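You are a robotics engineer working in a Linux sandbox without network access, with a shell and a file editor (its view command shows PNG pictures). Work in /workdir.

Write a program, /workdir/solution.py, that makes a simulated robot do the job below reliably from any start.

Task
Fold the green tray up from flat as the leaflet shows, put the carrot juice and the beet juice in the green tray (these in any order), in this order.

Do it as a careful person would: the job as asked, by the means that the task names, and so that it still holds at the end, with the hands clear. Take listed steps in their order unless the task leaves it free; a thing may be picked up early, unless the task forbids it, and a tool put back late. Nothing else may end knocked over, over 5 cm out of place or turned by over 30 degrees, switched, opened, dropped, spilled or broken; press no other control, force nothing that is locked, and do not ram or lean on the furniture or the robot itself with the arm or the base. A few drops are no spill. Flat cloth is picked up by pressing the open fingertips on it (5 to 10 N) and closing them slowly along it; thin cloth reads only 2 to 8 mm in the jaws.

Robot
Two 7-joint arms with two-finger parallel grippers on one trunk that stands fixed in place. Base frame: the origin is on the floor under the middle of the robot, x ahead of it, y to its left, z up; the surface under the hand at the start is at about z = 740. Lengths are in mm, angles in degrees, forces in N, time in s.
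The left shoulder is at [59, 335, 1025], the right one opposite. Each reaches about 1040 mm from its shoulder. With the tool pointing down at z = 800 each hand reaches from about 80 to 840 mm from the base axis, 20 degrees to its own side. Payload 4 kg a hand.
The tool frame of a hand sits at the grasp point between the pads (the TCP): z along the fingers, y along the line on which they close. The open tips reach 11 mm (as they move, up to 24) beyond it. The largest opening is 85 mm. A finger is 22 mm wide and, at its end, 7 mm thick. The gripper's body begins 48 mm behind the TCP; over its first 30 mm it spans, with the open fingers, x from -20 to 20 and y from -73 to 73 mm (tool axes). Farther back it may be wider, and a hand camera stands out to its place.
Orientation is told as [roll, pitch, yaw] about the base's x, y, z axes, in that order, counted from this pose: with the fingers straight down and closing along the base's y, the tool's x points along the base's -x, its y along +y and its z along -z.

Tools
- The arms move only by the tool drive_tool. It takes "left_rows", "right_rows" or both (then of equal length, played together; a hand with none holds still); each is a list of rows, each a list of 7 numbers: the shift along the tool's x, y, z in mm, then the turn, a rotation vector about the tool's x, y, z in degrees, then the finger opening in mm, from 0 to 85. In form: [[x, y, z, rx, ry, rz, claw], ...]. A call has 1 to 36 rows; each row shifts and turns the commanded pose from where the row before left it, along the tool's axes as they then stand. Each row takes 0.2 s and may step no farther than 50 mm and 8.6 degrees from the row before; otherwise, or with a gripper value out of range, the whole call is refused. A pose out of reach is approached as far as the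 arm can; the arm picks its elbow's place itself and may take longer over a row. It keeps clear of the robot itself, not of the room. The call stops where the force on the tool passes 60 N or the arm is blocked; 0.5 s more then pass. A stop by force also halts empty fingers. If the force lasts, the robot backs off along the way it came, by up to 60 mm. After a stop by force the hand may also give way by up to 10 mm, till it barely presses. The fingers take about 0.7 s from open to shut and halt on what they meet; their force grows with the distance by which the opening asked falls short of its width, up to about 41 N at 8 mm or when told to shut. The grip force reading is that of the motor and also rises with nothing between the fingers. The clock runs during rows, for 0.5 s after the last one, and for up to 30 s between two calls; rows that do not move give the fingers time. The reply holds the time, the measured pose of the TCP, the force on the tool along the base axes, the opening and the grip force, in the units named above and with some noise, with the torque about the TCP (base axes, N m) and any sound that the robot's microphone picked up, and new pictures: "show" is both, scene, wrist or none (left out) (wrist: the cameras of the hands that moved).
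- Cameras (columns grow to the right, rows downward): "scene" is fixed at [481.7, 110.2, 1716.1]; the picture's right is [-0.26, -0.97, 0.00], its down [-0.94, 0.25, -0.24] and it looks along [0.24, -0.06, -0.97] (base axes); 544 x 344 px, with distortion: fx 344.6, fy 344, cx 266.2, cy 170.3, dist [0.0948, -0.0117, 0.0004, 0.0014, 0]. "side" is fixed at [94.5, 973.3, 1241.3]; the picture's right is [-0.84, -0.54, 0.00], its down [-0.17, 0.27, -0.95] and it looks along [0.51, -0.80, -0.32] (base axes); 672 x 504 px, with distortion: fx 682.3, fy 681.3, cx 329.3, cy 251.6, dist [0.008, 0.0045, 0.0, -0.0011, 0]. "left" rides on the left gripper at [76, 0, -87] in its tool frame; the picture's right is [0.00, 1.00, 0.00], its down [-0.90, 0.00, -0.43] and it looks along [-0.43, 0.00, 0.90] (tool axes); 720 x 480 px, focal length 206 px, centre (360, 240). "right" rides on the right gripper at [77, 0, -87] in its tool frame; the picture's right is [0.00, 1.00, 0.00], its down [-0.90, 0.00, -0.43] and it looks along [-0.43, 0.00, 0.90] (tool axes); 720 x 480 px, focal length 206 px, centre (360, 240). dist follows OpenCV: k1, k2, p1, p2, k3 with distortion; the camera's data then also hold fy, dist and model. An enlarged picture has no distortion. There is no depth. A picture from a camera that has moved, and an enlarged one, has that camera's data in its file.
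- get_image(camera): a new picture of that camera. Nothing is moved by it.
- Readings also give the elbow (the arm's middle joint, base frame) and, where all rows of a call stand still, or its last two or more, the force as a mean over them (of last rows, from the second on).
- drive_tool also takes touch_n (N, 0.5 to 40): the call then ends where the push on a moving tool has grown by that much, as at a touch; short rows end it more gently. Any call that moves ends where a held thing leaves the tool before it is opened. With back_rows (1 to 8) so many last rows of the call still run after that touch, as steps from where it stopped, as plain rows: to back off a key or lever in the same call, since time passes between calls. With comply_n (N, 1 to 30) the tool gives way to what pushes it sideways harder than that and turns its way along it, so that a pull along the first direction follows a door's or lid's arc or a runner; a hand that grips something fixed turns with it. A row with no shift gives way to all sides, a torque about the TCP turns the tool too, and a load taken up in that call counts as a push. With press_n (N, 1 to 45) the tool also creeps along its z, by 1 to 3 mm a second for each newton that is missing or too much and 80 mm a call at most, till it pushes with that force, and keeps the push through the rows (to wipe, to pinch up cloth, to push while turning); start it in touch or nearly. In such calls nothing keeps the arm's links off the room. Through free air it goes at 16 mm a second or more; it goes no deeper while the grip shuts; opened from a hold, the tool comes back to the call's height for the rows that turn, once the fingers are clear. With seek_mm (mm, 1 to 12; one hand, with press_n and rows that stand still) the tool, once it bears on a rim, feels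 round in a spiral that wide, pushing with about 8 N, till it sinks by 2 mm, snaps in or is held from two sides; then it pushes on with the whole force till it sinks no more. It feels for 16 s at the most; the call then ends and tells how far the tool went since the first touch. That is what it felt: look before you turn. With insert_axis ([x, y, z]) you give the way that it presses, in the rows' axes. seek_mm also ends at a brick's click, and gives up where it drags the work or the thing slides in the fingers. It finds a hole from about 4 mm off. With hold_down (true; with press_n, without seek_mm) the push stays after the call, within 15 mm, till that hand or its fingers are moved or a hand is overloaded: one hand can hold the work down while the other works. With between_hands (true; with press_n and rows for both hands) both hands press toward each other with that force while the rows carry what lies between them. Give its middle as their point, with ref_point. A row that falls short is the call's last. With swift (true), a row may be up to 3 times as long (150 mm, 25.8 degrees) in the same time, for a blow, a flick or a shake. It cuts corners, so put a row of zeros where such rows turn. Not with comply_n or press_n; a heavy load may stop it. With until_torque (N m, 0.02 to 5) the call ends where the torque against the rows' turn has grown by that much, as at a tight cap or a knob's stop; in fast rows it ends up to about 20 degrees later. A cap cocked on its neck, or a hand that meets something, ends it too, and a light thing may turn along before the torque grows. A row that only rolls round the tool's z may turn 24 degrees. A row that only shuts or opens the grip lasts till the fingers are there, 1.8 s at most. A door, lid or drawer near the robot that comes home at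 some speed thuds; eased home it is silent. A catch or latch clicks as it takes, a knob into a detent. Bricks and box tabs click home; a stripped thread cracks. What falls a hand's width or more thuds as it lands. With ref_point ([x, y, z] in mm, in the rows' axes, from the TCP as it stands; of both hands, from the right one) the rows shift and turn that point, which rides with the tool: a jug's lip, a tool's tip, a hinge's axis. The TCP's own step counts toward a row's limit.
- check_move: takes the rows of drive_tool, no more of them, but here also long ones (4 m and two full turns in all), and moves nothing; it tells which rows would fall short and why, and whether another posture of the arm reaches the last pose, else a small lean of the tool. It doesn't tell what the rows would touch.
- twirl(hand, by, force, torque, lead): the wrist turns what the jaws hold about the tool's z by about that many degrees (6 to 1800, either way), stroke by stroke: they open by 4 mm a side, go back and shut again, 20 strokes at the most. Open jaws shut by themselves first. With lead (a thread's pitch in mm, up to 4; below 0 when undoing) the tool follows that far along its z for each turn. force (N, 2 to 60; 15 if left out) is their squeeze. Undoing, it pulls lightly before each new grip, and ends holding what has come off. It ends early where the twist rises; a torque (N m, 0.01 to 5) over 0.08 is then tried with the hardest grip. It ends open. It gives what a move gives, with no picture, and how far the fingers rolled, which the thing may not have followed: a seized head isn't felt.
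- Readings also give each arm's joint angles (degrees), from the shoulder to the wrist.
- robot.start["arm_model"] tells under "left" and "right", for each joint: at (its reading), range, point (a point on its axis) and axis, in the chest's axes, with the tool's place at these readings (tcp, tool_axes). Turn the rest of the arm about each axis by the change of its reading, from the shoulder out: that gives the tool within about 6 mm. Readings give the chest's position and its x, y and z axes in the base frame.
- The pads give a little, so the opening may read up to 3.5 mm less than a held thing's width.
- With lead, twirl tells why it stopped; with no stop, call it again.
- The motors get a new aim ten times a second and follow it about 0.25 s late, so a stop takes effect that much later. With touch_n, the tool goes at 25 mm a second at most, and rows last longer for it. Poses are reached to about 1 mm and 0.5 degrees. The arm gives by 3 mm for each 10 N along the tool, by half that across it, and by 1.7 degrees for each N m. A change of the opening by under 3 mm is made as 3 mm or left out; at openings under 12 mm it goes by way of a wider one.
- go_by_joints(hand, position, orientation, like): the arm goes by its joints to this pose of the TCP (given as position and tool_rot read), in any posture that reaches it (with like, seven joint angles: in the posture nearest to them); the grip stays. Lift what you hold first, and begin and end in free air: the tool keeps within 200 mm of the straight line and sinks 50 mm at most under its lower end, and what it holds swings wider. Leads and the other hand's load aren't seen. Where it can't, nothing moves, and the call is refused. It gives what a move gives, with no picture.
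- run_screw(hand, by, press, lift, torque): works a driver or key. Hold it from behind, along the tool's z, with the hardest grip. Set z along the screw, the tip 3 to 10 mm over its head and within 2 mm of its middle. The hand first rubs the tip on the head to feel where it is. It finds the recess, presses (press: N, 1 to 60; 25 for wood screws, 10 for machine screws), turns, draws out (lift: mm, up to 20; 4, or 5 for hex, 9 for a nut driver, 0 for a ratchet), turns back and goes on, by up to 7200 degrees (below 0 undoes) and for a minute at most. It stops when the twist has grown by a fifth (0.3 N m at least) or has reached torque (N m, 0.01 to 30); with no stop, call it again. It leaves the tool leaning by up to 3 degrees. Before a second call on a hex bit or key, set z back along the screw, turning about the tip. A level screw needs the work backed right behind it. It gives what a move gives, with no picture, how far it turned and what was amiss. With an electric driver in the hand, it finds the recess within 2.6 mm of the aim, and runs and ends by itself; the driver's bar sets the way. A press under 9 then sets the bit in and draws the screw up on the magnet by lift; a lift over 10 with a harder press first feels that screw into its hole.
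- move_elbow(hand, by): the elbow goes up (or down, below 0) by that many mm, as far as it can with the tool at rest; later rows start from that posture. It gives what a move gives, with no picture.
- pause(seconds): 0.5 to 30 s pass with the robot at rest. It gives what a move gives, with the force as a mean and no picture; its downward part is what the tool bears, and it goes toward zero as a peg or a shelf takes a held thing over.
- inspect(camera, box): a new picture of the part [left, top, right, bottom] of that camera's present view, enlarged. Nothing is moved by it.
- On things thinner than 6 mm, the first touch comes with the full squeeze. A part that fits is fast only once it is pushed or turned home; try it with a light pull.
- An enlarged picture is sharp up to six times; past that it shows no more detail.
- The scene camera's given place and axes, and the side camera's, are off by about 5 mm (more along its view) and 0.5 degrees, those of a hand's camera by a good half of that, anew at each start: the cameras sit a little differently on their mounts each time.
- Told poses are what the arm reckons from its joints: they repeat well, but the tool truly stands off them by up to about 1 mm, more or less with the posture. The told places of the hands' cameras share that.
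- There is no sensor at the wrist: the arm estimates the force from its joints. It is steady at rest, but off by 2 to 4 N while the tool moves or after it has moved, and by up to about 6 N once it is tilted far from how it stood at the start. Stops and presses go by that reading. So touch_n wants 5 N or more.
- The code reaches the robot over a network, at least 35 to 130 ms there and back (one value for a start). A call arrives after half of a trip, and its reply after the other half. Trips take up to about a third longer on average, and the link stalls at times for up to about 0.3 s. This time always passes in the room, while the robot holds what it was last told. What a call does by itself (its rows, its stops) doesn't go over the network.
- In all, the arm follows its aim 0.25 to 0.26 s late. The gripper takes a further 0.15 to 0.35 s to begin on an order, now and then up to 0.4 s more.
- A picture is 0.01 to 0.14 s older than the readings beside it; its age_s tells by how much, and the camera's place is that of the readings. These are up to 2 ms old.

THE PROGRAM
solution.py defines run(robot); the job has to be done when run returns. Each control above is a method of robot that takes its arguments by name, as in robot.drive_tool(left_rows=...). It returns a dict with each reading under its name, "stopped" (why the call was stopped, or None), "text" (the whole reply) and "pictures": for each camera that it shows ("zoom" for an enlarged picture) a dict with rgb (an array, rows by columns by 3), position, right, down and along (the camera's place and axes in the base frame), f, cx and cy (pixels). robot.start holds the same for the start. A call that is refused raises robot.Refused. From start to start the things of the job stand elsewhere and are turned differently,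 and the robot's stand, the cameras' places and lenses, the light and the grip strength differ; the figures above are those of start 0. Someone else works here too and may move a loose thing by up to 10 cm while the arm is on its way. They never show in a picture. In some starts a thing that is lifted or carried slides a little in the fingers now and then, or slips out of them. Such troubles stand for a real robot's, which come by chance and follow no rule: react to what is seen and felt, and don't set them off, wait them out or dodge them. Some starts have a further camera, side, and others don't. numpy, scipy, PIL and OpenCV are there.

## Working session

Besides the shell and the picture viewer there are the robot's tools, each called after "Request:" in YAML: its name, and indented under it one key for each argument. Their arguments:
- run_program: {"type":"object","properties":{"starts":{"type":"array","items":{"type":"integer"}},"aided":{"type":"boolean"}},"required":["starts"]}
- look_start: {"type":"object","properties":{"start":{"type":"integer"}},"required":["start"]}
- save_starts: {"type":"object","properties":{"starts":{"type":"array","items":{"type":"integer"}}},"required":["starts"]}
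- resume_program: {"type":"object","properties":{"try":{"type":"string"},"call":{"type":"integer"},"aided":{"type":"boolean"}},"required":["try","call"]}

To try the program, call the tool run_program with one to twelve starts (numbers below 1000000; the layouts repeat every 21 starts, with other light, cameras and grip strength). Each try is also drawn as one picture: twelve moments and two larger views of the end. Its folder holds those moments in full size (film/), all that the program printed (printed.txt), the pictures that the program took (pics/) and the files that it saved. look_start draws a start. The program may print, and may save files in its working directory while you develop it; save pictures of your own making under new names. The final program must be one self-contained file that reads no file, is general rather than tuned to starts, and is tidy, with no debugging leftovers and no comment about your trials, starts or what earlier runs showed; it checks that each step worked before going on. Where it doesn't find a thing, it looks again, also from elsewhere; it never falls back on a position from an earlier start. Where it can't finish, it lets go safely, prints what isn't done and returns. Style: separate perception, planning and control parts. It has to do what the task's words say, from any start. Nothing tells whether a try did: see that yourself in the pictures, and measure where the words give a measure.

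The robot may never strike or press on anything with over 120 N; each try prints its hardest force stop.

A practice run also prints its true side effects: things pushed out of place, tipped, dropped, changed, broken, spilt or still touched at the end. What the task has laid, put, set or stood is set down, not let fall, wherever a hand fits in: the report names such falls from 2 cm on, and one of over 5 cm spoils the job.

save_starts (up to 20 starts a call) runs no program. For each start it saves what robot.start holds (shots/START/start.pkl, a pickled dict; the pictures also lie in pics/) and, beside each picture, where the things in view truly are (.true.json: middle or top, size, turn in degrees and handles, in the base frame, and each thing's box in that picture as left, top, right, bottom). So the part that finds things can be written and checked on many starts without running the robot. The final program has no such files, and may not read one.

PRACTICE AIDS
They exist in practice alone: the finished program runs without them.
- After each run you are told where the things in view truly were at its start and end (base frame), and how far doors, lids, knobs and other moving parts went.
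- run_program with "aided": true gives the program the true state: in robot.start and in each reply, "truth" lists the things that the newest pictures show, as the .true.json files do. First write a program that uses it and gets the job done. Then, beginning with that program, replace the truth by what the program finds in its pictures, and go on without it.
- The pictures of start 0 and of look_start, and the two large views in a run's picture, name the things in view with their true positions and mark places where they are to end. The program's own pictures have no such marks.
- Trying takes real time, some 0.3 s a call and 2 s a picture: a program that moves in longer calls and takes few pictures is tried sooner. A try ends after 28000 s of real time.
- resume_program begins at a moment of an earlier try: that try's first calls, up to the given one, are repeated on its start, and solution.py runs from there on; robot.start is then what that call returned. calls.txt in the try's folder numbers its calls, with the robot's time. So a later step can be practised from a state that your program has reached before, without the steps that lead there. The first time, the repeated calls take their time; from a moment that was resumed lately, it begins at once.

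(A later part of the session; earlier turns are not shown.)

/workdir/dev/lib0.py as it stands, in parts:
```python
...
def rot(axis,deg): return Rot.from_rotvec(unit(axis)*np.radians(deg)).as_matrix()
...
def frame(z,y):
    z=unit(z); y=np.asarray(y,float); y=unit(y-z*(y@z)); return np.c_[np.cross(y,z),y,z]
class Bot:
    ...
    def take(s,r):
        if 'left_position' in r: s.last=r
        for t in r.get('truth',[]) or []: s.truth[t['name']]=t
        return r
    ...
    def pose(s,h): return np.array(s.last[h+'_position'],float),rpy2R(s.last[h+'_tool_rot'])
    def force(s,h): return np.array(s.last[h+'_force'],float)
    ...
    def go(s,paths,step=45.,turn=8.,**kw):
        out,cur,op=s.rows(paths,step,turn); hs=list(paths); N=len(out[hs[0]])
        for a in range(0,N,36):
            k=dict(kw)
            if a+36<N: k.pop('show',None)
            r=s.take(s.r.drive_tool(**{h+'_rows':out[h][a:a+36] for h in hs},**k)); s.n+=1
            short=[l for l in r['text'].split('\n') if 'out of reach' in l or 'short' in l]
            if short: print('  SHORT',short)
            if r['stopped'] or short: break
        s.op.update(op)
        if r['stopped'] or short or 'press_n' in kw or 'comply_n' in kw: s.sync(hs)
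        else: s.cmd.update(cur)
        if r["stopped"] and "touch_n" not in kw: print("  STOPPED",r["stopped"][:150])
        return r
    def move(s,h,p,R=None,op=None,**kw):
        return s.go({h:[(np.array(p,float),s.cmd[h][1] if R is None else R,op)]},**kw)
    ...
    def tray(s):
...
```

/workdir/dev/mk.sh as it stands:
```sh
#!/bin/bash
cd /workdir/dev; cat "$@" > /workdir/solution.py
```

View /workdir/m.png

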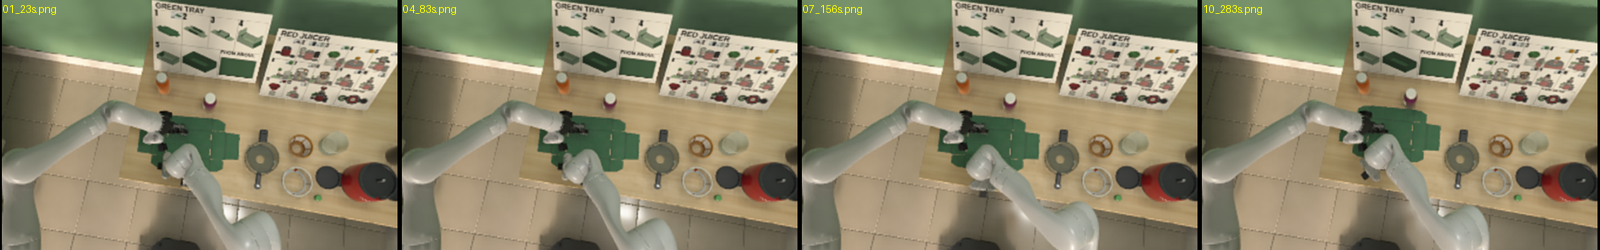

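```bash
cd /workdir/dev; sed -i "s/or 'comply_n' in kw: s.sync(hs)/or 'comply_n' in kw: s.sync(('left','right') if r['stopped'] else hs)/" lib0.py; cat > e9.py <<'E'
def run(robot):
    b=Bot(robot); c,u,v=b.tray(); c0=c.copy()
    P=lambda a,bb,z: c+a*u+bb*v+z*Z
    tip=lambda p,R,d=24.: p-R[:,2]*d
    RL=frame(rot(v,0)@(-Z*np.cos(.7)+u*np.sin(.7)),-u)
    RR=frame(-Z,-u)
    b.go({'left':[(tip(P(-15,45,60),RL),RL,0)],'right':[(tip(P(0,-120,120),RR),RR,0)]})
    H=tip(P(-15,45,-13),RL)
    b.move('left',tip(P(-15,45,10),RL))
    r=b.move('left',H,RL,step=3)
    b.take(robot.inspect(camera='side',box=[200,250,500,450]))
    off=np.array([-11,0,24.]); ref=lambda p,R=RR: p-R@off
    def ang(tag):
        T=b.truth
        q=b.pose('right')[0]+b.pose('right')[1]@off-c; F=b.force('right')
        print(f'{tag:8s} t={b.last["clock"]:.0f} FW={T["green tray front wall"]["now"]} dv={(np.array(T["green tray"]["centre"])-c)@v:.1f} tip v{q@v:.1f} z{q[2]:.1f} F{F@v:.1f},{F[2]:.1f} L{b.force("left")[2]}')
    b.move('right',ref(P(15,-112,10)))
    for k in range(8):
        c,u,v=b.tray()
        b.go({'right':[(ref(P(15,-111,-1.5)),RR),(ref(P(15,-111,-1.5)),RR),(ref(P(15,-103,-1.5)),RR)]},step=3); ang('push')
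        b.go({'right':[(ref(P(15,-102.5,4+k)),RR)]},step=2); ang('lift')
        if b.truth["green tray front wall"]["now"]>4: break
        b.go({'right':[(ref(P(15,-111,4+k)),RR)]},step=4); ang('out')
    for a in (10,20,30,40):
        r=np.radians(a); b.move('right',ref(P(15,-55.7-47*np.cos(r),51*np.sin(r)-1)),step=3); ang(f'arc {a}')
    b.move('right',ref(P(15,-125,28))); ang('free')
    b.take(robot.pause(seconds=3)); ang('3s')
    c,u,v=b.tray()
    R2=frame(-Z*np.cos(.8)+v*np.sin(.8),u*-1)
    off=np.array([0,0,24.])
    b.move('right',ref(P(20,-125,30),R2),R2)
    for top in (60,90,110,130,150):
        path=[(ref(P(20,-125,10),R2),R2),(ref(P(20,-100,9),R2),R2)]
        for a in list(range(30,top,10))+[top]:
            r=np.radians(a); k=9 if a<100 else 10
            path.append((ref(P(20,-55.7-40*np.cos(r)-k*np.sin(r),1+40*np.sin(r)-k*np.cos(r)),R2),R2))
        if top>60: path=path[3:]
        b.go({'right':path},step=10); ang(f'at {top}')
        b.go({'right':path[::-1][:-2 if top==60 else None]+[(ref(P(20,-115,20),R2),R2)]},step=10); ang('free')
    b.take(robot.pause(seconds=30)); ang('33s')
E
./mk.sh lib0.py e9.py
```

```text
(no output)
```

Request:
run_program:
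  starts: [8]
  aided: true

```text
start 8: the program ran to its end; ended at 93 s after 31 calls; force stops 0; side effects: gift is still touched; picture: runs/012_start8/film.png
truly, at the start (base frame, mm): green tray middle [658.0, 7.0, 741.0], turned -85.0 degrees; carrot juice middle [866.0, 142.0, 806.0], turned 97.0 degrees; green tray inside top [662.0, 7.0, 742.0], turned -85.0 degrees; beet juice middle [817.0, -51.0, 806.0], turned 156.0 degrees; juicing bowl middle [640.0, -279.0, 776.0], turned 0.0 degrees; green tray right front ear middle [588.0, -113.0, 741.0], turned to -0.0 degrees (shut 90.0, open 0.0); green tray right inner wall middle [673.0, -166.0, 741.0], turned to -0.0 degrees (shut 90.0, open 0.0); green tray right wall top middle [671.0, -138.0, 741.0], turned to -0.0 degrees (shut 90.0, open 0.0); wiper cage middle [575.0, -413.0, 765.0], turned -90.0 degrees; green tray right outer wall middle [668.0, -110.0, 741.0], turned to 0.0 degrees (shut 90.0, open 0.0); green tray left inner wall middle [643.0, 179.0, 741.0], turned to -0.0 degrees (shut 90.0, open 0.0); green tray left front ear middle [568.0, 112.0, 741.0], turned to -0.0 degrees (shut 90.0, open 0.0); green tray front wall middle [576.0, 0.0, 741.0], turned to -0.0 degrees (shut 90.0, open 0.0); green tray left wall top middle [646.0, 151.0, 741.0], turned to -0.0 degrees (shut 90.0, open 0.0); green tray left outer wall middle [648.0, 123.0, 741.0], turned to 0.0 degrees (shut 90.0, open 0.0); cone strainer middle [706.0, -412.0, 768.0], turned -90.0 degrees
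truly, at the end (base frame, mm): green tray middle [668.0, 6.0, 741.0], turned -83.0 degrees; carrot juice middle [866.0, 142.0, 806.0], turned 97.0 degrees; green tray inside top [672.0, 7.0, 742.0], turned -83.0 degrees; beet juice middle [817.0, -51.0, 806.0], turned 156.0 degrees; green tray back wall middle [749.0, 17.0, 741.0], turned to 0.0 degrees (shut 90.0, open 0.0); green tray front wall middle [587.0, -4.0, 746.0], turned to 11.1 degrees (shut 90.0, open 0.0); green tray left back ear middle [733.0, 129.0, 741.0], turned to 0.0 degrees (shut 90.0, open 0.0); green tray left outer wall middle [653.0, 122.0, 741.0], turned to 0.0 degrees (shut 90.0, open 0.0); green tray right front ear middle [603.0, -116.0, 746.0], turned to 0.0 degrees (shut 90.0, open 0.0); green tray left wall top middle [649.0, 150.0, 741.0], turned to -0.0 degrees (shut 90.0, open 0.0); green tray left front ear middle [574.0, 108.0, 746.0], turned to 0.0 degrees (shut 90.0, open 0.0); green tray right back ear middle [762.0, -95.0, 741.0], turned to 0.0 degrees (shut 90.0, open 0.0); green tray left inner wall middle [646.0, 178.0, 741.0], turned to -0.0 degrees (shut 90.0, open 0.0); green tray right outer wall middle [683.0, -110.0, 741.0], turned to 0.0 degrees (shut 90.0, open 0.0); green tray right wall top middle [687.0, -138.0, 741.0], turned to -0.0 degrees (shut 90.0, open 0.0); green tray right inner wall middle [690.0, -165.0, 741.0], turned to -0.0 degrees (shut 90.0, open 0.0)
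truly, parts that move: green tray right front ear turns from 90 (shut) to 0 (open) degrees: -0 at the start, -0 to -0 on the way, 0 at the end; green tray right inner wall turns from 90 (shut) to 0 (open) degrees: -0 at the start, -0 to -0 on the way, -0 at the end; green tray right wall top turns from 90 (shut) to 0 (open) degrees: -0 at the start, -0 to -0 on the way, -0 at the end; green tray right outer wall turns from 90 (shut) to 0 (open) degrees: 0 at the start, 0 to 0 on the way, 0 at the end; green tray left inner wall turns from 90 (shut) to 0 (open) degrees: -0 at the start, -0 to -0 on the way, -0 at the end; green tray left front ear turns from 90 (shut) to 0 (open) degrees: -0 at the start, -0 to -0 on the way, 0 at the end; green tray front wall turns from 90 (shut) to 0 (open) degrees: -0 at the start, -0 to 39.3 on the way, 11.1 at the end; green tray left wall top turns from 90 (shut) to 0 (open) degrees: -0 at the start, -0 to -0 on the way, -0 at the end
push     t=11 FW=-0.0 dv=2.0 tip v-106.7 z0.2 F-8.2,6.5 L20.5
lift     t=12 FW=1.8 dv=3.0 tip v-105.1 z1.8 F-4.0,-0.3 L19.9
out      t=13 FW=1.1 dv=3.0 tip v-110.3 z4.2 F0.8,1.4 L20.1
push     t=15 FW=1.1 dv=0.0 tip v-108.3 z0.1 F-11.5,6.7 L19.6
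lift     t=17 FW=3.6 dv=2.0 tip v-106.2 z2.6 F-7.4,-0.6 L19.6
out      t=18 FW=1.0 dv=2.0 tip v-110.3 z5.0 F0.2,-0.3 L19.6
push     t=20 FW=0.9 dv=0.0 tip v-108.4 z0.2 F-11.0,7.0 L19.2
lift     t=21 FW=4.6 dv=1.0 tip v-106.8 z3.4 F-8.3,-0.6 L19.4
arc 10   t=22 FW=6.5 dv=1.0 tip v-106.9 z4.7 F-8.1,-0.8 L19.3
arc 20   t=24 FW=16.1 dv=1.0 tip v-104.9 z13.6 F-8.5,-1.5 L19.2
arc 30   t=25 FW=27.2 dv=1.0 tip v-101.5 z23.1 F-9.3,1.2 L19.2
arc 40   t=26 FW=39.3 dv=1.0 tip v-95.6 z31.9 F-7.4,1.3 L19.3
free     t=27 FW=14.6 dv=1.0 tip v-123.6 z27.9 F-0.7,0.6 L19.4
3s       t=30 FW=14.6 dv=1.0 tip v-124.1 z28.4 F-0.9,-0.1 L19.6
at 60    t=37 FW=11.2 dv=3.1 tip v-82.9 z30.7 F0.8,0.8 L20.5
free     t=39 FW=11.3 dv=3.1 tip v-114.6 z19.4 F3.6,0.2 L20.3
at 90    t=41 FW=11.2 dv=3.1 tip v-64.1 z41.0 F0.2,1.1 L20.3
free     t=43 FW=11.1 dv=3.1 tip v-114.9 z19.6 F2.2,1.1 L20.4
at 110   t=46 FW=11.1 dv=3.1 tip v-50.6 z41.1 F0.2,0.9 L20.4
free     t=49 FW=11.1 dv=3.1 tip v-115.0 z19.7 F2.0,1.6 L20.3
at 130   t=52 FW=11.0 dv=3.1 tip v-37.5 z37.5 F1.6,1.7 L20.3
free     t=55 FW=11.1 dv=3.1 tip v-114.6 z19.8 F3.0,1.6 L20.3
at 150   t=58 FW=11.0 dv=3.1 tip v-25.6 z28.9 F0.9,1.6 L20.2
free     t=62 FW=11.1 dv=3.0 tip v-114.9 z19.4 F2.8,0.3 L20.4
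33s      t=93 FW=11.1 dv=3.0 tip v-114.6 z19.4 F2.7,0.1 L20.5
```

```bash
cd /workdir/dev; python3 - <<'E'
s=open('e9.py').read()
i=s.index("    for a in (10,20,30,40):")
s=s[:i]+'''    path=[]
    for a in range(10,56,5):
        r=np.radians(a); path.append((ref(P(15,-55.7-47*np.cos(r),51*np.sin(r)-2)),RR))
    b.go({'right':path},step=6); ang('arc 55')
    b.move('right',ref(P(15,-115,36))); ang('free')
    c,u,v=b.tray()
    b.move('right',ref(P(15,-115,8)))
    for top in (75,90,90,110,120,130,145,160):
        r=np.radians(top)
        if top<=90: path=[(ref(P(15,-57-52*np.cos(r),15)),RR)]
        else:
            path=[(ref(P(15,-57,36)),RR)]
            for a in list(range(100,top,10))+[top]:
                r=np.radians(a); path.append((ref(P(15,-55.7-40*np.cos(r)-np.sin(r),1+40*np.sin(r)-np.cos(r))),RR))
        b.go({'right':path},step=10); ang(f'at {top}')
        b.go({'right':path[::-1]+[(ref(P(15,-110,20)),RR)]},step=10); ang('free')
        if top==90: b.take(robot.pause(seconds=20)); ang('20s')
    b.take(robot.pause(seconds=30)); ang('33s')
'''
open('e10.py','w').write(s)
E
./mk.sh lib0.py e10.py
```

```text
(no output)
```

Request:
run_program:
  starts: [8]
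  aided: true

```text
start 8: the program ran to its end; ended at 137 s after 35 calls; force stops 0; side effects: gift is still touched; picture: runs/013_start8/film.png
truly, at the start (base frame, mm): green tray middle [658.0, 7.0, 741.0], turned -85.0 degrees; carrot juice middle [866.0, 142.0, 806.0], turned 97.0 degrees; green tray inside top [662.0, 7.0, 742.0], turned -85.0 degrees; beet juice middle [817.0, -51.0, 806.0], turned 156.0 degrees; juicing bowl middle [640.0, -279.0, 776.0], turned 0.0 degrees; green tray right front ear middle [588.0, -113.0, 741.0], turned to -0.0 degrees (shut 90.0, open 0.0); green tray right inner wall middle [673.0, -166.0, 741.0], turned to -0.0 degrees (shut 90.0, open 0.0); green tray right wall top middle [671.0, -138.0, 741.0], turned to -0.0 degrees (shut 90.0, open 0.0); wiper cage middle [575.0, -413.0, 765.0], turned -90.0 degrees; green tray right outer wall middle [668.0, -110.0, 741.0], turned to 0.0 degrees (shut 90.0, open 0.0); green tray left inner wall middle [643.0, 179.0, 741.0], turned to -0.0 degrees (shut 90.0, open 0.0); green tray left front ear middle [568.0, 112.0, 741.0], turned to -0.0 degrees (shut 90.0, open 0.0); green tray front wall middle [576.0, 0.0, 741.0], turned to -0.0 degrees (shut 90.0, open 0.0); green tray left wall top middle [646.0, 151.0, 741.0], turned to -0.0 degrees (shut 90.0, open 0.0); green tray left outer wall middle [648.0, 123.0, 741.0], turned to 0.0 degrees (shut 90.0, open 0.0); cone strainer middle [706.0, -412.0, 768.0], turned -90.0 degrees
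truly, at the end (base frame, mm): green tray middle [666.0, 6.0, 741.0], turned -83.0 degrees; carrot juice middle [866.0, 142.0, 806.0], turned 97.0 degrees; green tray inside top [670.0, 6.0, 742.0], turned -83.0 degrees; beet juice middle [817.0, -51.0, 806.0], turned 156.0 degrees; green tray back wall middle [748.0, 15.0, 741.0], turned to 0.1 degrees (shut 90.0, open 0.0); green tray front wall middle [584.0, -3.0, 741.0], turned to 0.0 degrees (shut 90.0, open 0.0); green tray left back ear middle [733.0, 127.0, 741.0], turned to 0.0 degrees (shut 90.0, open 0.0); green tray left outer wall middle [653.0, 122.0, 741.0], turned to 0.0 degrees (shut 90.0, open 0.0); green tray right front ear middle [599.0, -115.0, 741.0], turned to 0.0 degrees (shut 90.0, open 0.0); green tray left wall top middle [649.0, 150.0, 741.0], turned to -0.0 degrees (shut 90.0, open 0.0); green tray left front ear middle [573.0, 109.0, 741.0], turned to 0.0 degrees (shut 90.0, open 0.0); green tray right back ear middle [759.0, -97.0, 741.0], turned to 0.0 degrees (shut 90.0, open 0.0); green tray left inner wall middle [646.0, 178.0, 741.0], turned to -0.0 degrees (shut 90.0, open 0.0); green tray right outer wall middle [679.0, -110.0, 741.0], turned to 0.0 degrees (shut 90.0, open 0.0); green tray right wall top middle [682.0, -138.0, 741.0], turned to -0.0 degrees (shut 90.0, open 0.0); green tray right inner wall middle [686.0, -166.0, 741.0], turned to -0.0 degrees (shut 90.0, open 0.0)
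truly, parts that move: green tray right front ear turns from 90 (shut) to 0 (open) degrees: -0 at the start, -0 to -0 on the way, 0 at the end; green tray right inner wall turns from 90 (shut) to 0 (open) degrees: -0 at the start, -0 to -0 on the way, -0 at the end; green tray right wall top turns from 90 (shut) to 0 (open) degrees: -0 at the start, -0 to -0 on the way, -0 at the end; green tray right outer wall turns from 90 (shut) to 0 (open) degrees: 0 at the start, 0 to 0 on the way, 0 at the end; green tray left inner wall turns from 90 (shut) to 0 (open) degrees: -0 at the start, -0 to -0 on the way, -0 at the end; green tray left front ear turns from 90 (shut) to 0 (open) degrees: -0 at the start, -0 to -0 on the way, 0 at the end; green tray front wall turns from 90 (shut) to 0 (open) degrees: -0 at the start, -0 to 4.7 on the way, 0 at the end; green tray left wall top turns from 90 (shut) to 0 (open) degrees: -0 at the start, -0 to -0 on the way, -0 at the end
push     t=9 FW=0.1 dv=2.0 tip v-106.8 z0.2 F-6.6,5.4 L19.8
lift     t=11 FW=2.2 dv=3.0 tip v-105.7 z2.0 F-3.5,-0.3 L19.8
out      t=12 FW=1.1 dv=3.0 tip v-111.1 z4.7 F1.3,-0.3 L19.7
push     t=14 FW=0.8 dv=1.1 tip v-107.5 z0.1 F-9.2,6.5 L19.1
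lift     t=15 FW=3.5 dv=2.0 tip v-106.5 z2.7 F-5.8,-0.5 L18.5
out      t=16 FW=1.0 dv=2.0 tip v-111.2 z4.5 F0.2,0.3 L18.7
push     t=19 FW=1.0 dv=0.1 tip v-108.3 z0.2 F-11.4,6.7 L18.0
lift     t=20 FW=4.7 dv=1.0 tip v-107.0 z3.6 F-6.6,-1.3 L18.1
arc 55   t=23 FW=0.0 dv=2.0 tip v-82.1 z40.3 F0.1,0.0 L18.6
free     t=24 FW=0.0 dv=2.0 tip v-114.1 z35.8 F0.4,1.0 L18.3
at 75    t=27 FW=0.0 dv=0.0 tip v-70.2 z14.5 F-2.1,1.1 L18.1
free     t=29 FW=0.0 dv=0.0 tip v-109.0 z19.7 F-0.2,-1.0 L18.2
at 90    t=30 FW=0.0 dv=0.0 tip v-56.7 z14.2 F-1.0,-0.1 L18.2
free     t=32 FW=0.0 dv=0.0 tip v-109.1 z19.5 F-0.1,-0.3 L18.3
20s      t=53 FW=0.0 dv=0.0 tip v-109.1 z19.2 F0.0,-0.2 L18.1
at 90    t=55 FW=0.0 dv=0.0 tip v-57.1 z14.6 F-0.5,0.7 L18.3
free     t=57 FW=0.0 dv=0.0 tip v-109.5 z19.9 F0.3,-0.1 L18.1
20s      t=78 FW=0.0 dv=0.0 tip v-109.4 z19.7 F0.3,-0.1 L18.2
at 110   t=80 FW=0.0 dv=0.0 tip v-42.8 z39.1 F-1.4,0.2 L18.1
free     t=82 FW=0.0 dv=0.0 tip v-109.2 z20.1 F-0.2,0.9 L18.2
at 120   t=85 FW=0.0 dv=0.0 tip v-35.9 z35.1 F-0.6,0.9 L18.1
free     t=88 FW=0.0 dv=0.0 tip v-109.4 z19.9 F-0.0,0.0 L18.0
at 130   t=90 FW=0.0 dv=0.0 tip v-30.2 z32.1 F-2.2,1.2 L18.1
free     t=93 FW=0.0 dv=0.0 tip v-109.7 z20.0 F0.3,-0.2 L18.4
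at 145   t=96 FW=0.0 dv=0.0 tip v-22.6 z24.1 F-0.3,1.8 L18.1
free     t=99 FW=0.0 dv=0.0 tip v-109.1 z19.7 F0.1,1.2 L18.2
at 160   t=102 FW=0.0 dv=0.0 tip v-17.9 z15.2 F-0.2,1.2 L18.3
free     t=106 FW=0.0 dv=0.0 tip v-109.5 z19.4 F1.1,0.0 L18.5
33s      t=137 FW=0.0 dv=0.0 tip v-109.4 z19.4 F1.4,0.1 L18.3
```

```bash
cd /workdir/dev; cat > e11.py <<'E'
def run(robot):
    b=Bot(robot); c,u,v=b.tray(); c0=c.copy()
    P=lambda a,bb,z: c+a*u+bb*v+z*Z
    tip=lambda p,R,d=24.: p-R[:,2]*d
    RL=frame(rot(v,0)@(-Z*np.cos(.8)+u*np.sin(.8)),-u)
    RR=frame(-Z,-u)
    b.go({'left':[(tip(P(0,45,60),RL),RL,0)],'right':[(tip(P(0,-120,120),RR),RR,0)]})
    H=tip(P(0,45,5),RL)
    b.move('left',H+[0,0,8])
    b.take(robot.inspect(camera='side',box=[200,250,500,450]))
    FW=lambda: b.truth["green tray front wall"]["now"]
    for op in (0,30):
      off=np.array([-11,0,24. if op==0 else 23.]); ref=lambda p,R=RR: p-R@off
      b.move('right',ref(P(0,-118,10)),op=op)
      for hold in (4,18):
        for pre in (0,1):
          log=f'op{op} hold{hold} pre{pre}:'
          for push in (1.5,2.5,3.5,5,7):
            b.move('left',H-[0,0,hold],step=6)
            c,u,v=b.tray(); c1=c
            def stroke(top):
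                path=[P(0,-111,8),P(0,-111,-1.5),P(0,-111,-1.5),P(0,-107.2+push,-1.5),P(0,-107.2+push,0)]
                for a in np.arange(2,top+.1,2):
                    r=np.radians(a); path.append(P(0,-55.7-(51.5-push)*np.cos(r),51.5*np.sin(r)))
                return [(ref(p),RR) for p in path]
            if pre:
                b.go({'right':stroke(4)+[(ref(P(0,-111,4)),RR)]},step=5); c,u,v=b.tray(); f0=FW()
            else: f0=FW()
            b.go({'right':stroke(18)},step=5)
            log+=f' [{push}: {f0:.1f}>{FW():.0f} N{-b.force("right")@v:.0f} dv{(np.array(b.truth["green tray"]["centre"])-c1)@v:.0f}]'
            b.go({'right':[(ref(p),RR) for p in (P(0,-118,20),P(0,-90,20),P(0,-90,0),P(0,-90,0),P(0,-90,10),P(0,-118,10))]},step=15)
            dv=(np.array(b.truth["green tray"]["centre"])-c0)@v
            if dv>4:
                b.go({'left':[(p,RL) for p in (H-[0,0,6],H-[0,0,6]-(dv+2)*v,H+[0,0,10]-(dv+2)*v,H+[0,0,10])]},step=5)
          print(log,'L',b.force('left')[2],b.truth['green tray']['yaw'])
E
./mk.sh lib0.py e11.py
```

```text
(no output)
```

Request:
run_program:
  starts: [8]
  aided: true

```text
start 8: the program ran to its end; ended at 405 s after 157 calls; force stops 0; side effects: none; picture: runs/014_start8/film.png
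truly, at the start (base frame, mm): green tray middle [658.0, 7.0, 741.0], turned -85.0 degrees; carrot juice middle [866.0, 142.0, 806.0], turned 97.0 degrees; green tray inside top [662.0, 7.0, 742.0], turned -85.0 degrees; beet juice middle [817.0, -51.0, 806.0], turned 156.0 degrees; juicing bowl middle [640.0, -279.0, 776.0], turned 0.0 degrees; green tray right front ear middle [588.0, -113.0, 741.0], turned to -0.0 degrees (shut 90.0, open 0.0); green tray right inner wall middle [673.0, -166.0, 741.0], turned to -0.0 degrees (shut 90.0, open 0.0); green tray right wall top middle [671.0, -138.0, 741.0], turned to -0.0 degrees (shut 90.0, open 0.0); wiper cage middle [575.0, -413.0, 765.0], turned -90.0 degrees; green tray right outer wall middle [668.0, -110.0, 741.0], turned to 0.0 degrees (shut 90.0, open 0.0); green tray left inner wall middle [643.0, 179.0, 741.0], turned to -0.0 degrees (shut 90.0, open 0.0); green tray left front ear middle [568.0, 112.0, 741.0], turned to -0.0 degrees (shut 90.0, open 0.0); green tray front wall middle [576.0, 0.0, 741.0], turned to -0.0 degrees (shut 90.0, open 0.0); green tray left wall top middle [646.0, 151.0, 741.0], turned to -0.0 degrees (shut 90.0, open 0.0); green tray left outer wall middle [648.0, 123.0, 741.0], turned to 0.0 degrees (shut 90.0, open 0.0); cone strainer middle [706.0, -412.0, 768.0], turned -90.0 degrees
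truly, at the end (base frame, mm): green tray middle [656.0, -8.0, 741.0], turned -78.0 degrees; carrot juice middle [866.0, 142.0, 806.0], turned 97.0 degrees; green tray inside top [660.0, -8.0, 742.0], turned -78.0 degrees; beet juice middle [817.0, -51.0, 806.0], turned 156.0 degrees; green tray front wall middle [576.0, -25.0, 741.0], turned to -0.0 degrees (shut 90.0, open 0.0); green tray back wall middle [737.0, 8.0, 741.0], turned to 1.1 degrees (shut 90.0, open 0.0); green tray left back ear middle [712.0, 119.0, 741.0], turned to 0.0 degrees (shut 90.0, open 0.0); green tray left outer wall middle [632.0, 106.0, 741.0], turned to 0.0 degrees (shut 90.0, open 0.0); green tray right front ear middle [601.0, -135.0, 741.0], turned to 1.1 degrees (shut 90.0, open 0.0); green tray left front ear middle [555.0, 85.0, 741.0], turned to 1.1 degrees (shut 90.0, open 0.0); green tray left wall top middle [627.0, 134.0, 741.0], turned to -0.0 degrees (shut 90.0, open 0.0); green tray right back ear middle [758.0, -102.0, 741.0], turned to 0.0 degrees (shut 90.0, open 0.0); green tray right outer wall middle [680.0, -123.0, 741.0], turned to 0.0 degrees (shut 90.0, open 0.0); green tray left inner wall middle [621.0, 161.0, 741.0], turned to -0.0 degrees (shut 90.0, open 0.0); green tray right wall top middle [686.0, -151.0, 741.0], turned to -0.0 degrees (shut 90.0, open 0.0); green tray right inner wall middle [692.0, -178.0, 741.0], turned to 0.0 degrees (shut 90.0, open 0.0)
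truly, parts that move: green tray right front ear turns from 90 (shut) to 0 (open) degrees: -0 at the start, -0 to 1.3 on the way, 1.1 at the end; green tray right inner wall turns from 90 (shut) to 0 (open) degrees: -0 at the start, -0 to -0 on the way, 0 at the end; green tray right wall top turns from 90 (shut) to 0 (open) degrees: -0 at the start, -0 to -0 on the way, -0 at the end; green tray right outer wall turns from 90 (shut) to 0 (open) degrees: 0 at the start, 0 to 0.1 on the way, 0 at the end; green tray left inner wall turns from 90 (shut) to 0 (open) degrees: -0 at the start, -0 to -0 on the way, -0 at the end; green tray left front ear turns from 90 (shut) to 0 (open) degrees: -0 at the start, -0 to 1.3 on the way, 1.1 at the end; green tray front wall turns from 90 (shut) to 0 (open) degrees: -0 at the start, -0 to 10.1 on the way, -0 at the end; green tray left wall top turns from 90 (shut) to 0 (open) degrees: -0 at the start, -0 to -0 on the way, -0 at the end
op0 hold4 pre0: [1.5: 0.0>1 N0 dv2] [2.5: -0.0>1 N1 dv2] [3.5: -0.0>0 N2 dv2] [5: 0.0>1 N1 dv4] [7: -0.0>1 N-0 dv6] L 0.2 -84.0
op0 hold4 pre1: [1.5: 1.3>1 N0 dv3] [2.5: 1.2>1 N0 dv2] [3.5: 1.3>1 N1 dv3] [5: 1.3>1 N2 dv8] [7: 1.3>1 N-0 dv11] L 0.2 -82.0
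op0 hold18 pre0: [1.5: 0.0>1 N0 dv1] [2.5: -0.0>1 N-0 dv0] [3.5: -0.0>1 N1 dv0] [5: -0.0>0 N0 dv1] [7: -0.0>10 N9 dv1] L 22.5 -82.0
op0 hold18 pre1: [1.5: 0.0>1 N0 dv0] [2.5: 0.0>1 N-0 dv0] [3.5: 0.1>1 N1 dv0] [5: 0.1>-0 N-0 dv1] [7: 0.1>0 N1 dv1] L 0.4 -81.0
op30 hold4 pre0: [1.5: 0.0>3 N2 dv4] [2.5: -0.0>4 N6 dv2] [3.5: -0.0>4 N4 dv3] [5: -0.0>5 N3 dv4] [7: 0.0>4 N4 dv7] L 0.0 -80.0
op30 hold4 pre1: [1.5: 0.1>-0 N1 dv1] [2.5: -0.0>4 N3 dv4] [3.5: -0.0>1 N1 dv4] [5: -0.0>1 N-1 dv6] [7: -0.0>0 N1 dv10] L 0.6 -79.0
op30 hold18 pre0: [1.5: 0.0>1 N-1 dv0] [2.5: -0.0>1 N0 dv1] [3.5: -0.0>1 N1 dv0] [5: -0.0>1 N-0 dv1] [7: -0.0>-0 N1 dv1] L 22.8 -79.0
op30 hold18 pre1: [1.5: -0.0>0 N0 dv0] [2.5: -0.0>7 N4 dv0] [3.5: -0.0>1 N1 dv0] [5: -0.0>1 N1 dv1] [7: -0.0>1 N0 dv3] L 0.0 -78.0
```

```bash
cd /workdir/dev; cat > e12.py <<'E'
def run(robot):
    b=Bot(robot); c,u,v=b.tray(); c0=c.copy()
    P=lambda a,bb,z: c+a*u+bb*v+z*Z
    tip=lambda p,R,d=24.: p-R[:,2]*d
    RL=frame(rot(v,0)@(-Z*np.cos(.9)+u*np.sin(.9)),-u)
    RR=frame(-Z,-u)
    b.go({'left':[(tip(P(-10,25,60),RL),RL,0)],'right':[(tip(P(0,-120,120),RR),RR,20)]})
    H=tip(P(-10,25,-12),RL)
    b.move('left',tip(P(-10,25,15),RL))
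    r=b.move('left',H,RL,step=3)
    b.take(robot.inspect(camera='side',box=[200,250,500,450]))
    off=np.array([-11,0,23.5]); ref=lambda p,R=RR: p-R@off
    FW=lambda: b.truth["green tray front wall"]["now"]
    def ang(tag):
        T=b.truth
        q=b.pose('right')[0]+b.pose('right')[1]@off-c; F=b.force('right')
        print(f'{tag:7s} FW={FW()} B={T["green tray back wall"]["now"]} dv={(np.array(T["green tray"]["centre"])-c)@v:.0f} v{q@v:.1f} z{q[2]:.1f} F{F@v:.1f},{F[2]:.1f}')
    b.move('right',ref(P(15,-112,10)))
    for k in range(12):
        c,u,v=b.tray(); push=3 if FW()<.7 else 4
        b.go({'right':[(ref(P(15,-111,-1.5)),RR),(ref(P(15,-111,-1.5)),RR),(ref(P(15,-107.2+push,-1.5)),RR)]},step=3)
        first=FW()<.7
        b.go({'right':[(ref(P(15,-107.2+push,4.5)),RR)]},step=2); ang('lift')
        if not first:
            for a in (10,17,25,35,45,55):
                r=np.radians(a); b.move('right',ref(P(15,-55.7-(51.5-push)*np.cos(r),51*np.sin(r)-max(0,a-35)/5)),step=2.5); ang(f'arc {a}')
                if FW()<a-8: break
            else: break
        b.go({'right':[(ref(P(15,-111,6)),RR)]},step=4)
    b.move('right',ref(P(15,-115,36))); ang('free')
    c,u,v=b.tray()
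    b.move('right',ref(P(15,-115,8)))
    for top in (75,90,90,110,120,130,145):
        r=np.radians(top)
        if top<=90: path=[(ref(P(15,-57-52*np.cos(r),15)),RR)]
        else:
            path=[(ref(P(15,-57,36)),RR)]
            for a in list(range(100,top,10))+[top]:
                r=np.radians(a); path.append((ref(P(15,-55.7-40*np.cos(r)-np.sin(r),1+40*np.sin(r)-np.cos(r))),RR))
        b.go({'right':path},step=10); ang(f'at {top}')
        b.go({'right':path[::-1]+[(ref(P(15,-110,20)),RR)]},step=10); ang('free')
        if top==90: b.take(robot.pause(seconds=20)); ang('20s')
    b.take(robot.pause(seconds=30)); ang('33s')
E
./mk.sh lib0.py e12.py
```

```text
(no output)
```

Request:
run_program:
  starts: [8]
  aided: true

```text
start 8: the program ran to its end; ended at 129 s after 35 calls; force stops 0; side effects: gift is still touched; picture: runs/015_start8/film.png
truly, at the start (base frame, mm): green tray middle [658.0, 7.0, 741.0], turned -85.0 degrees; carrot juice middle [866.0, 142.0, 806.0], turned 97.0 degrees; green tray inside top [662.0, 7.0, 742.0], turned -85.0 degrees; beet juice middle [817.0, -51.0, 806.0], turned 156.0 degrees; juicing bowl middle [640.0, -279.0, 776.0], turned 0.0 degrees; green tray right front ear middle [588.0, -113.0, 741.0], turned to -0.0 degrees (shut 90.0, open 0.0); green tray right inner wall middle [673.0, -166.0, 741.0], turned to -0.0 degrees (shut 90.0, open 0.0); green tray right wall top middle [671.0, -138.0, 741.0], turned to -0.0 degrees (shut 90.0, open 0.0); wiper cage middle [575.0, -413.0, 765.0], turned -90.0 degrees; green tray right outer wall middle [668.0, -110.0, 741.0], turned to 0.0 degrees (shut 90.0, open 0.0); green tray left inner wall middle [643.0, 179.0, 741.0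], turned to -0.0 degrees (shut 90.0, open 0.0); green tray left front ear middle [568.0, 112.0, 741.0], turned to -0.0 degrees (shut 90.0, open 0.0); green tray front wall middle [576.0, 0.0, 741.0], turned to -0.0 degrees (shut 90.0, open 0.0); green tray left wall top middle [646.0, 151.0, 741.0], turned to -0.0 degrees (shut 90.0, open 0.0); green tray left outer wall middle [648.0, 123.0, 741.0], turned to 0.0 degrees (shut 90.0, open 0.0); cone strainer middle [706.0, -412.0, 768.0], turned -90.0 degrees
truly, at the end (base frame, mm): green tray middle [678.0, 10.0, 741.0], turned -83.0 degrees; carrot juice middle [866.0, 142.0, 806.0], turned 97.0 degrees; green tray inside top [682.0, 11.0, 742.0], turned -83.0 degrees; beet juice middle [820.0, -51.0, 806.0], turned 157.0 degrees; green tray front wall middle [610.0, 2.0, 764.0], turned to 61.5 degrees (shut 90.0, open 0.0); green tray back wall middle [760.0, 20.0, 741.0], turned to 0.0 degrees (shut 90.0, open 0.0); green tray left outer wall middle [665.0, 126.0, 741.0], turned to 0.1 degrees (shut 90.0, open 0.0); green tray left back ear middle [745.0, 132.0, 741.0], turned to 0.1 degrees (shut 90.0, open 0.0); green tray left front ear middle [598.0, 114.0, 762.0], turned to 0.0 degrees (shut 90.0, open 0.0); green tray left wall top middle [661.0, 154.0, 741.0], turned to -0.0 degrees (shut 90.0, open 0.0); green tray right front ear middle [624.0, -110.0, 762.0], turned to 0.0 degrees (shut 90.0, open 0.0); green tray left inner wall middle [658.0, 182.0, 741.0], turned to -0.0 degrees (shut 90.0, open 0.0); green tray right outer wall middle [692.0, -106.0, 741.0], turned to 0.1 degrees (shut 90.0, open 0.0); green tray right back ear middle [772.0, -92.0, 741.0], turned to 0.1 degrees (shut 90.0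, open 0.0); green tray right wall top middle [695.0, -134.0, 741.0], turned to -0.0 degrees (shut 90.0, open 0.0); green tray right inner wall middle [699.0, -162.0, 741.0], turned to -0.0 degrees (shut 90.0, open 0.0)
truly, parts that move: green tray right front ear turns from 90 (shut) to 0 (open) degrees: -0 at the start, -0 to -0 on the way, 0 at the end; green tray right inner wall turns from 90 (shut) to 0 (open) degrees: -0 at the start, -0 to -0 on the way, -0 at the end; green tray right wall top turns from 90 (shut) to 0 (open) degrees: -0 at the start, -0 to -0 on the way, -0 at the end; green tray right outer wall turns from 90 (shut) to 0 (open) degrees: 0 at the start, 0 to 0.1 on the way, 0.1 at the end; green tray left inner wall turns from 90 (shut) to 0 (open) degrees: -0 at the start, -0 to -0 on the way, -0 at the end; green tray left front ear turns from 90 (shut) to 0 (open) degrees: -0 at the start, -0 to -0 on the way, 0 at the end; green tray front wall turns from 90 (shut) to 0 (open) degrees: -0 at the start, -0 to 122.8 on the way, 61.5 at the end; green tray left wall top turns from 90 (shut) to 0 (open) degrees: -0 at the start, -0 to -0 on the way, -0 at the end
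lift    FW=2.1 B=0.0 dv=1 v-107.4 z3.0 F-3.2,-1.2
lift    FW=3.6 B=0.0 dv=1 v-107.0 z3.4 F-5.0,-0.7
arc 10  FW=7.7 B=0.0 dv=1 v-106.5 z6.8 F-5.1,-1.8
arc 17  FW=13.8 B=0.0 dv=2 v-105.6 z12.3 F-5.4,-1.7
arc 25  FW=22.5 B=0.0 dv=2 v-103.1 z19.9 F-6.3,-1.3
arc 35  FW=32.6 B=0.0 dv=2 v-99.1 z27.6 F-4.8,-0.6
arc 45  FW=41.2 B=0.0 dv=2 v-94.5 z34.3 F-7.6,2.4
arc 55  FW=53.9 B=0.0 dv=2 v-86.4 z38.5 F-5.5,2.7
free    FW=23.1 B=0.0 dv=2 v-115.2 z36.6 F1.8,0.6
at 75   FW=59.1 B=0.1 dv=11 v-73.3 z16.5 F-3.5,2.6
free    FW=26.8 B=0.1 dv=11 v-110.8 z20.0 F0.7,-0.3
at 90   FW=66.5 B=-0.0 dv=18 v-59.6 z15.3 F-3.1,2.1
free    FW=31.1 B=0.0 dv=18 v-109.9 z20.0 F0.0,-0.4
20s     FW=31.1 B=0.0 dv=18 v-110.7 z20.1 F-0.3,-0.4
at 90   FW=67.8 B=0.0 dv=18 v-58.9 z15.8 F-4.1,1.9
free    FW=33.0 B=0.0 dv=18 v-110.8 z19.4 F2.0,-0.2
20s     FW=33.0 B=0.0 dv=18 v-110.6 z19.8 F1.7,-0.2
at 110  FW=84.7 B=0.0 dv=18 v-44.7 z39.2 F-3.2,1.9
free    FW=41.1 B=0.0 dv=18 v-110.3 z19.8 F0.3,0.3
at 120  FW=92.1 B=0.0 dv=18 v-38.5 z36.9 F-3.0,2.3
free    FW=45.3 B=0.0 dv=18 v-110.8 z20.7 F1.2,0.7
at 130  FW=103.2 B=0.0 dv=18 v-32.2 z32.6 F-3.2,3.8
free    FW=50.7 B=0.0 dv=18 v-111.0 z19.7 F0.3,0.8
at 145  FW=122.8 B=0.0 dv=18 v-23.6 z26.8 F-3.0,4.1
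free    FW=61.5 B=0.0 dv=18 v-110.5 z20.3 F0.5,0.4
33s     FW=61.5 B=0.0 dv=17 v-110.6 z20.3 F0.5,0.2
```

```bash
cd /workdir/dev; cat > f1.py <<'E'
def reach(op):
    s0=np.sin(np.radians(-6)); s=s0+op/2/57.15
    return 24-57.15*(np.sqrt(1-s0*s0)-np.sqrt(1-s*s))
def cam_frame(cam,lean=None,deg=0):
    "fingers down, camera side (tool x) along cam; the hand leans by deg towards lean"
    R=frame(-Z,np.cross(-Z,cam))
    return R if not deg else rot(np.cross(Z,lean),deg)@R
class Exp:
    def __init__(s,robot):
        s.b=Bot(robot); s.robot=robot; s.look()
    def look(s):
        b=s.b; b.take(s.robot.get_image(camera='scene')); b.take(s.robot.inspect(camera='side',box=[200,220,500,445])); s.upd()
    def upd(s):
        T=s.b.truth; s.c=np.array(T['green tray']['centre']); s.c[2]=740
        ax=[np.array(t['axis']) for n,t in T.items() if n.endswith('outer wall')]
        a=np.radians(T['green tray']['yaw']); u=np.array([np.cos(a),np.sin(a),0])
        s.u=u if u[1]<0 else -u; s.v=np.cross(Z,s.u)
    def P(s,a,b,z): return s.c+a*s.u+b*s.v+z*Z
    def A(s,n): return s.b.truth['green tray '+n]['now']
    def log(s,tag,h='right'):
        b=s.b; short=lambda n:''.join(w[0] for w in n.split()[2:]).upper(); t=b.truth['green tray']; F=b.force(h)
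        print(f'{tag:8s}',' '.join(f'{short(n)}={t["now"]:.0f}' for n,t in sorted(b.truth.items()) if 'now' in t and abs(t['now'])>.5),'|',t['centre'],t['yaw'],t['tilt'],f'F{F@s.u:.0f},{F@s.v:.0f},{F[2]:.0f} Lz{b.force("left")[2]:.0f} Rz{b.force("right")[2]:.0f}')
    def snap(s): s.b.take(s.robot.inspect(camera='side',box=[200,220,500,445]))
    def up(s,h,z=860):
        p=s.b.cmd[h][0].copy(); p[2]=max(p[2],z); s.b.move(h,p)
    def slide(s,h,d):
        b=s.b; R=cam_frame(-s.v); o=Z*reach(85)
        b.move(h,s.P(0,0,80)+o,R,op=85); b.move(h,s.P(0,0,8)+o)
        b.go({h:[(s.P(0,0,-2)+o,R),(s.P(0,0,-2)+o,R),(s.P(0,0,-2)+o+d,R),(s.P(0,0,-2)+o+d,R),(s.P(0,0,60)+o+d,R)]},step=6); s.upd()
    def hold(s,h,p,R,op=0,depth=12):
        b=s.b; o=-R[:,2]*reach(op)
        b.move(h,p+o+80*Z,R,op=op); b.move(h,p+o+12*Z); b.move(h,p+o+(5-depth)*Z,step=4)
    def wall(s,h,name,sg,cam,at=15):
        b=s.b; R=cam_frame(cam); o=Z*reach(20)
        # W: tool pose with the leading bottom edge of the pads r outside the hinge, at height z
        W=lambda r,z:(s.P(at,sg*(55.7+r+11),z)+o,R)
        b.go({h:[(*W(56,90),20),W(56,8)]})
        for k in range(10):
            s.upd(); first=s.A(name)<.7; push=3 if first else 4
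            b.go({h:[W(55,-1.5),W(55,-1.5),W(51.5-push,-1.5)]},step=3)
            b.go({h:[W(51.5-push,4.5)]},step=2)
            if not first:
                arc=lambda a:W((51.5-push)*np.cos(np.radians(a)),51*np.sin(np.radians(a))-max(0,a-35)/4)
                b.go({h:[arc(a) for a in range(8,30,3)]},step=3); s.log('arc',h)
                if s.A(name)>18: break
            b.go({h:[W(55,6)]},step=4)
        b.go({h:[arc(a) for a in range(35,91,5)]},step=6); s.log('90',h)
        over=lambda a:W(38*np.cos(np.radians(a))+np.sin(np.radians(a))*0,38*np.sin(np.radians(a))+1-np.cos(np.radians(a)))
        b.go({h:[over(a) for a in range(100,161,10)]},step=8); s.log('160',h)
        b.go({h:[over(170),over(180),over(183)]},step=4); s.log('183',h); s.snap()
        b.go({h:[over(a) for a in range(170,99,-10)]+[W(10,38),W(20,70)]},step=12); s.log('free',h); s.snap()
E
cat > s1.py <<'E'
def run(robot):
    e=Exp(robot); b=e.b
    e.slide('left',-45*e.v); e.log('slid')
    RL=cam_frame(-e.v,-e.u,35)
    e.hold('left',e.P(-25,30,0),RL,depth=15); e.log('hold')
    e.wall('right','front wall',-1,-e.v,at=20)
    e.up('right'); e.up('left',790); e.upd()
    e.hold('left',e.P(-25,-25,0),RL,depth=15); e.log('hold')
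    e.wall('right','back wall',1,-e.v,at=20)
    e.up('right'); e.up('left'); e.look(); e.log('end')
E
./mk.sh lib0.py f1.py s1.py
```

```text
(no output)
```

Request:
run_program:
  starts: [8]
  aided: true

```text
start 8: the program crashed; ended at 87 s after 57 calls; force stops 0; side effects: gift is still touched; picture: runs/016_start8/film.png
truly, at the start (base frame, mm): green tray middle [658.0, 7.0, 741.0], turned -85.0 degrees; carrot juice middle [866.0, 142.0, 806.0], turned 97.0 degrees; green tray inside top [662.0, 7.0, 742.0], turned -85.0 degrees; beet juice middle [817.0, -51.0, 806.0], turned 156.0 degrees; juicing bowl middle [640.0, -279.0, 776.0], turned 0.0 degrees; green tray right front ear middle [588.0, -113.0, 741.0], turned to -0.0 degrees (shut 90.0, open 0.0); green tray right inner wall middle [673.0, -166.0, 741.0], turned to -0.0 degrees (shut 90.0, open 0.0); green tray right wall top middle [671.0, -138.0, 741.0], turned to -0.0 degrees (shut 90.0, open 0.0); wiper cage middle [575.0, -413.0, 765.0], turned -90.0 degrees; green tray right outer wall middle [668.0, -110.0, 741.0], turned to 0.0 degrees (shut 90.0, open 0.0); green tray left inner wall middle [643.0, 179.0, 741.0], turned to -0.0 degrees (shut 90.0, open 0.0); green tray left front ear middle [568.0, 112.0, 741.0], turned to -0.0 degrees (shut 90.0, open 0.0); green tray front wall middle [576.0, 0.0, 741.0], turned to -0.0 degrees (shut 90.0, open 0.0); green tray left wall top middle [646.0, 151.0, 741.0], turned to -0.0 degrees (shut 90.0, open 0.0); green tray left outer wall middle [648.0, 123.0, 741.0], turned to 0.0 degrees (shut 90.0, open 0.0); cone strainer middle [706.0, -412.0, 768.0], turned -90.0 degrees
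truly, at the end (base frame, mm): green tray middle [628.0, 3.0, 741.0], turned -84.0 degrees; carrot juice middle [866.0, 142.0, 806.0], turned 97.0 degrees; green tray inside top [632.0, 3.0, 742.0], turned -84.0 degrees; beet juice middle [817.0, -51.0, 806.0], turned 156.0 degrees; green tray back wall middle [710.0, 12.0, 741.0], turned to -0.0 degrees (shut 90.0, open 0.0); green tray front wall middle [571.0, -4.0, 767.0], turned to 86.4 degrees (shut 90.0, open 0.0); green tray left outer wall middle [615.0, 119.0, 741.0], turned to 0.0 degrees (shut 90.0, open 0.0); green tray left front ear middle [545.0, 102.0, 764.0], turned to -36.6 degrees (shut 90.0, open 0.0); green tray right back ear middle [720.0, -101.0, 741.0], turned to 0.0 degrees (shut 90.0, open 0.0); green tray left wall top middle [612.0, 147.0, 741.0], turned to 0.0 degrees (shut 90.0, open 0.0); green tray left back ear middle [696.0, 124.0, 741.0], turned to 0.0 degrees (shut 90.0, open 0.0); green tray left inner wall middle [609.0, 175.0, 741.0], turned to -0.0 degrees (shut 90.0, open 0.0); green tray right outer wall middle [641.0, -114.0, 741.0], turned to 0.0 degrees (shut 90.0, open 0.0); green tray right front ear middle [568.0, -113.0, 764.0], turned to -36.6 degrees (shut 90.0, open 0.0); green tray right wall top middle [644.0, -142.0, 741.0], turned to -0.0 degrees (shut 90.0, open 0.0); green tray right inner wall middle [647.0, -170.0, 741.0], turned to -0.0 degrees (shut 90.0, open 0.0)
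truly, parts that move: green tray right front ear turns from 90 (shut) to 0 (open) degrees: -0 at the start, -75.5 to -0 on the way, -36.6 at the end; green tray right inner wall turns from 90 (shut) to 0 (open) degrees: -0 at the start, -0 to -0 on the way, -0 at the end; green tray right wall top turns from 90 (shut) to 0 (open) degrees: -0 at the start, -0 to -0 on the way, -0 at the end; green tray right outer wall turns from 90 (shut) to 0 (open) degrees: 0 at the start, 0 to 0 on the way, 0 at the end; green tray left inner wall turns from 90 (shut) to 0 (open) degrees: -0 at the start, -0 to -0 on the way, -0 at the end; green tray left front ear turns from 90 (shut) to 0 (open) degrees: -0 at the start, -75.5 to -0 on the way, -36.6 at the end; green tray front wall turns from 90 (shut) to 0 (open) degrees: -0 at the start, -0 to 164.2 on the way, 86.4 at the end; green tray left wall top turns from 90 (shut) to 0 (open) degrees: -0 at the start, -0 to -0 on the way, 0 at the end
, approached as far as the arm can: row 2 (row 2: joint 4 at its end (1 is at the shoulder); short by 5.0 mm and 1.0 degrees)']
  SHORT ['right hand out of reach, approached as far as the arm can: row 2 (row 2: joint 4 at its end (1 is at the shoulder); short by 4.0 mm and 1.0 degrees)']
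  SHORT ['right hand out of reach, approached as far as the arm can: row 1 (row 1: joint 4 at its end (1 is at the shoulder); short by 3.0 mm and 1.0 degrees)']
  SHORT ['right hand out of reach, approached as far as the arm can: row 2 (row 2: joint 4 at its end (1 is at the shoulder); short by 5.0 mm and 1.0 degrees)']
  SHORT ['right hand out of reach, approached as far as the arm can: row 2 (row 2: joint 4 at its end (1 is at the shoulder); short by 4.0 mm and 1.0 degrees)']
  SHORT ['right hand out of reach, approached as far as the arm can: row 1 (row 1: joint 4 at its end (1 is at the shoulder); short by 3.0 mm and 1.0 degrees)']
  SHORT ['right hand out of reach, approached as far as the arm can: row 2 (row 2: joint 4 at its end (1 is at the shoulder); short by 5.0 mm and 1.0 degrees)']
  SHORT ['right hand out of reach, approached as far as the arm can: row 2 (row 2: joint 4 at its end (1 is at the shoulder); short by 4.0 mm and 1.0 degrees)']
  SHORT ['right hand out of reach, approached as far as the arm can: row 1 (row 1: joint 4 at its end (1 is at the shoulder); short by 3.0 mm and 1.0 degrees)']
  SHORT ['right hand out of reach, approached as far as the arm can: row 2 (row 2: joint 4 at its end (1 is at the shoulder); short by 5.0 mm and 1.0 degrees)']
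  SHORT ['right hand out of reach, approached as far as the arm can: row 2 (row 2: joint 4 at its end (1 is at the shoulder); short by 4.0 mm and 1.0 degrees)']
  SHORT ['right hand out of reach, approached as far as the arm can: row 1 (row 1: joint 4 at its end (1 is at the shoulder); short by 3.0 mm and 1.0 degrees)']
Traceback (most recent call last):
  File "solution.py", line 148, in run
    e.wall('right','back wall',1,-e.v,at=20)
    ~~~~~~^^^^^^^^^^^^^^^^^^^^^^^^^^^^^^^^^^
  File "solution.py", line 135, in wall
    b.go({h:[arc(a) for a in range(35,91,5)]},step=6); s.log('90',h)
             ^^^
UnboundLocalError: cannot access local variable 'arc' where it is not associated with a value
```

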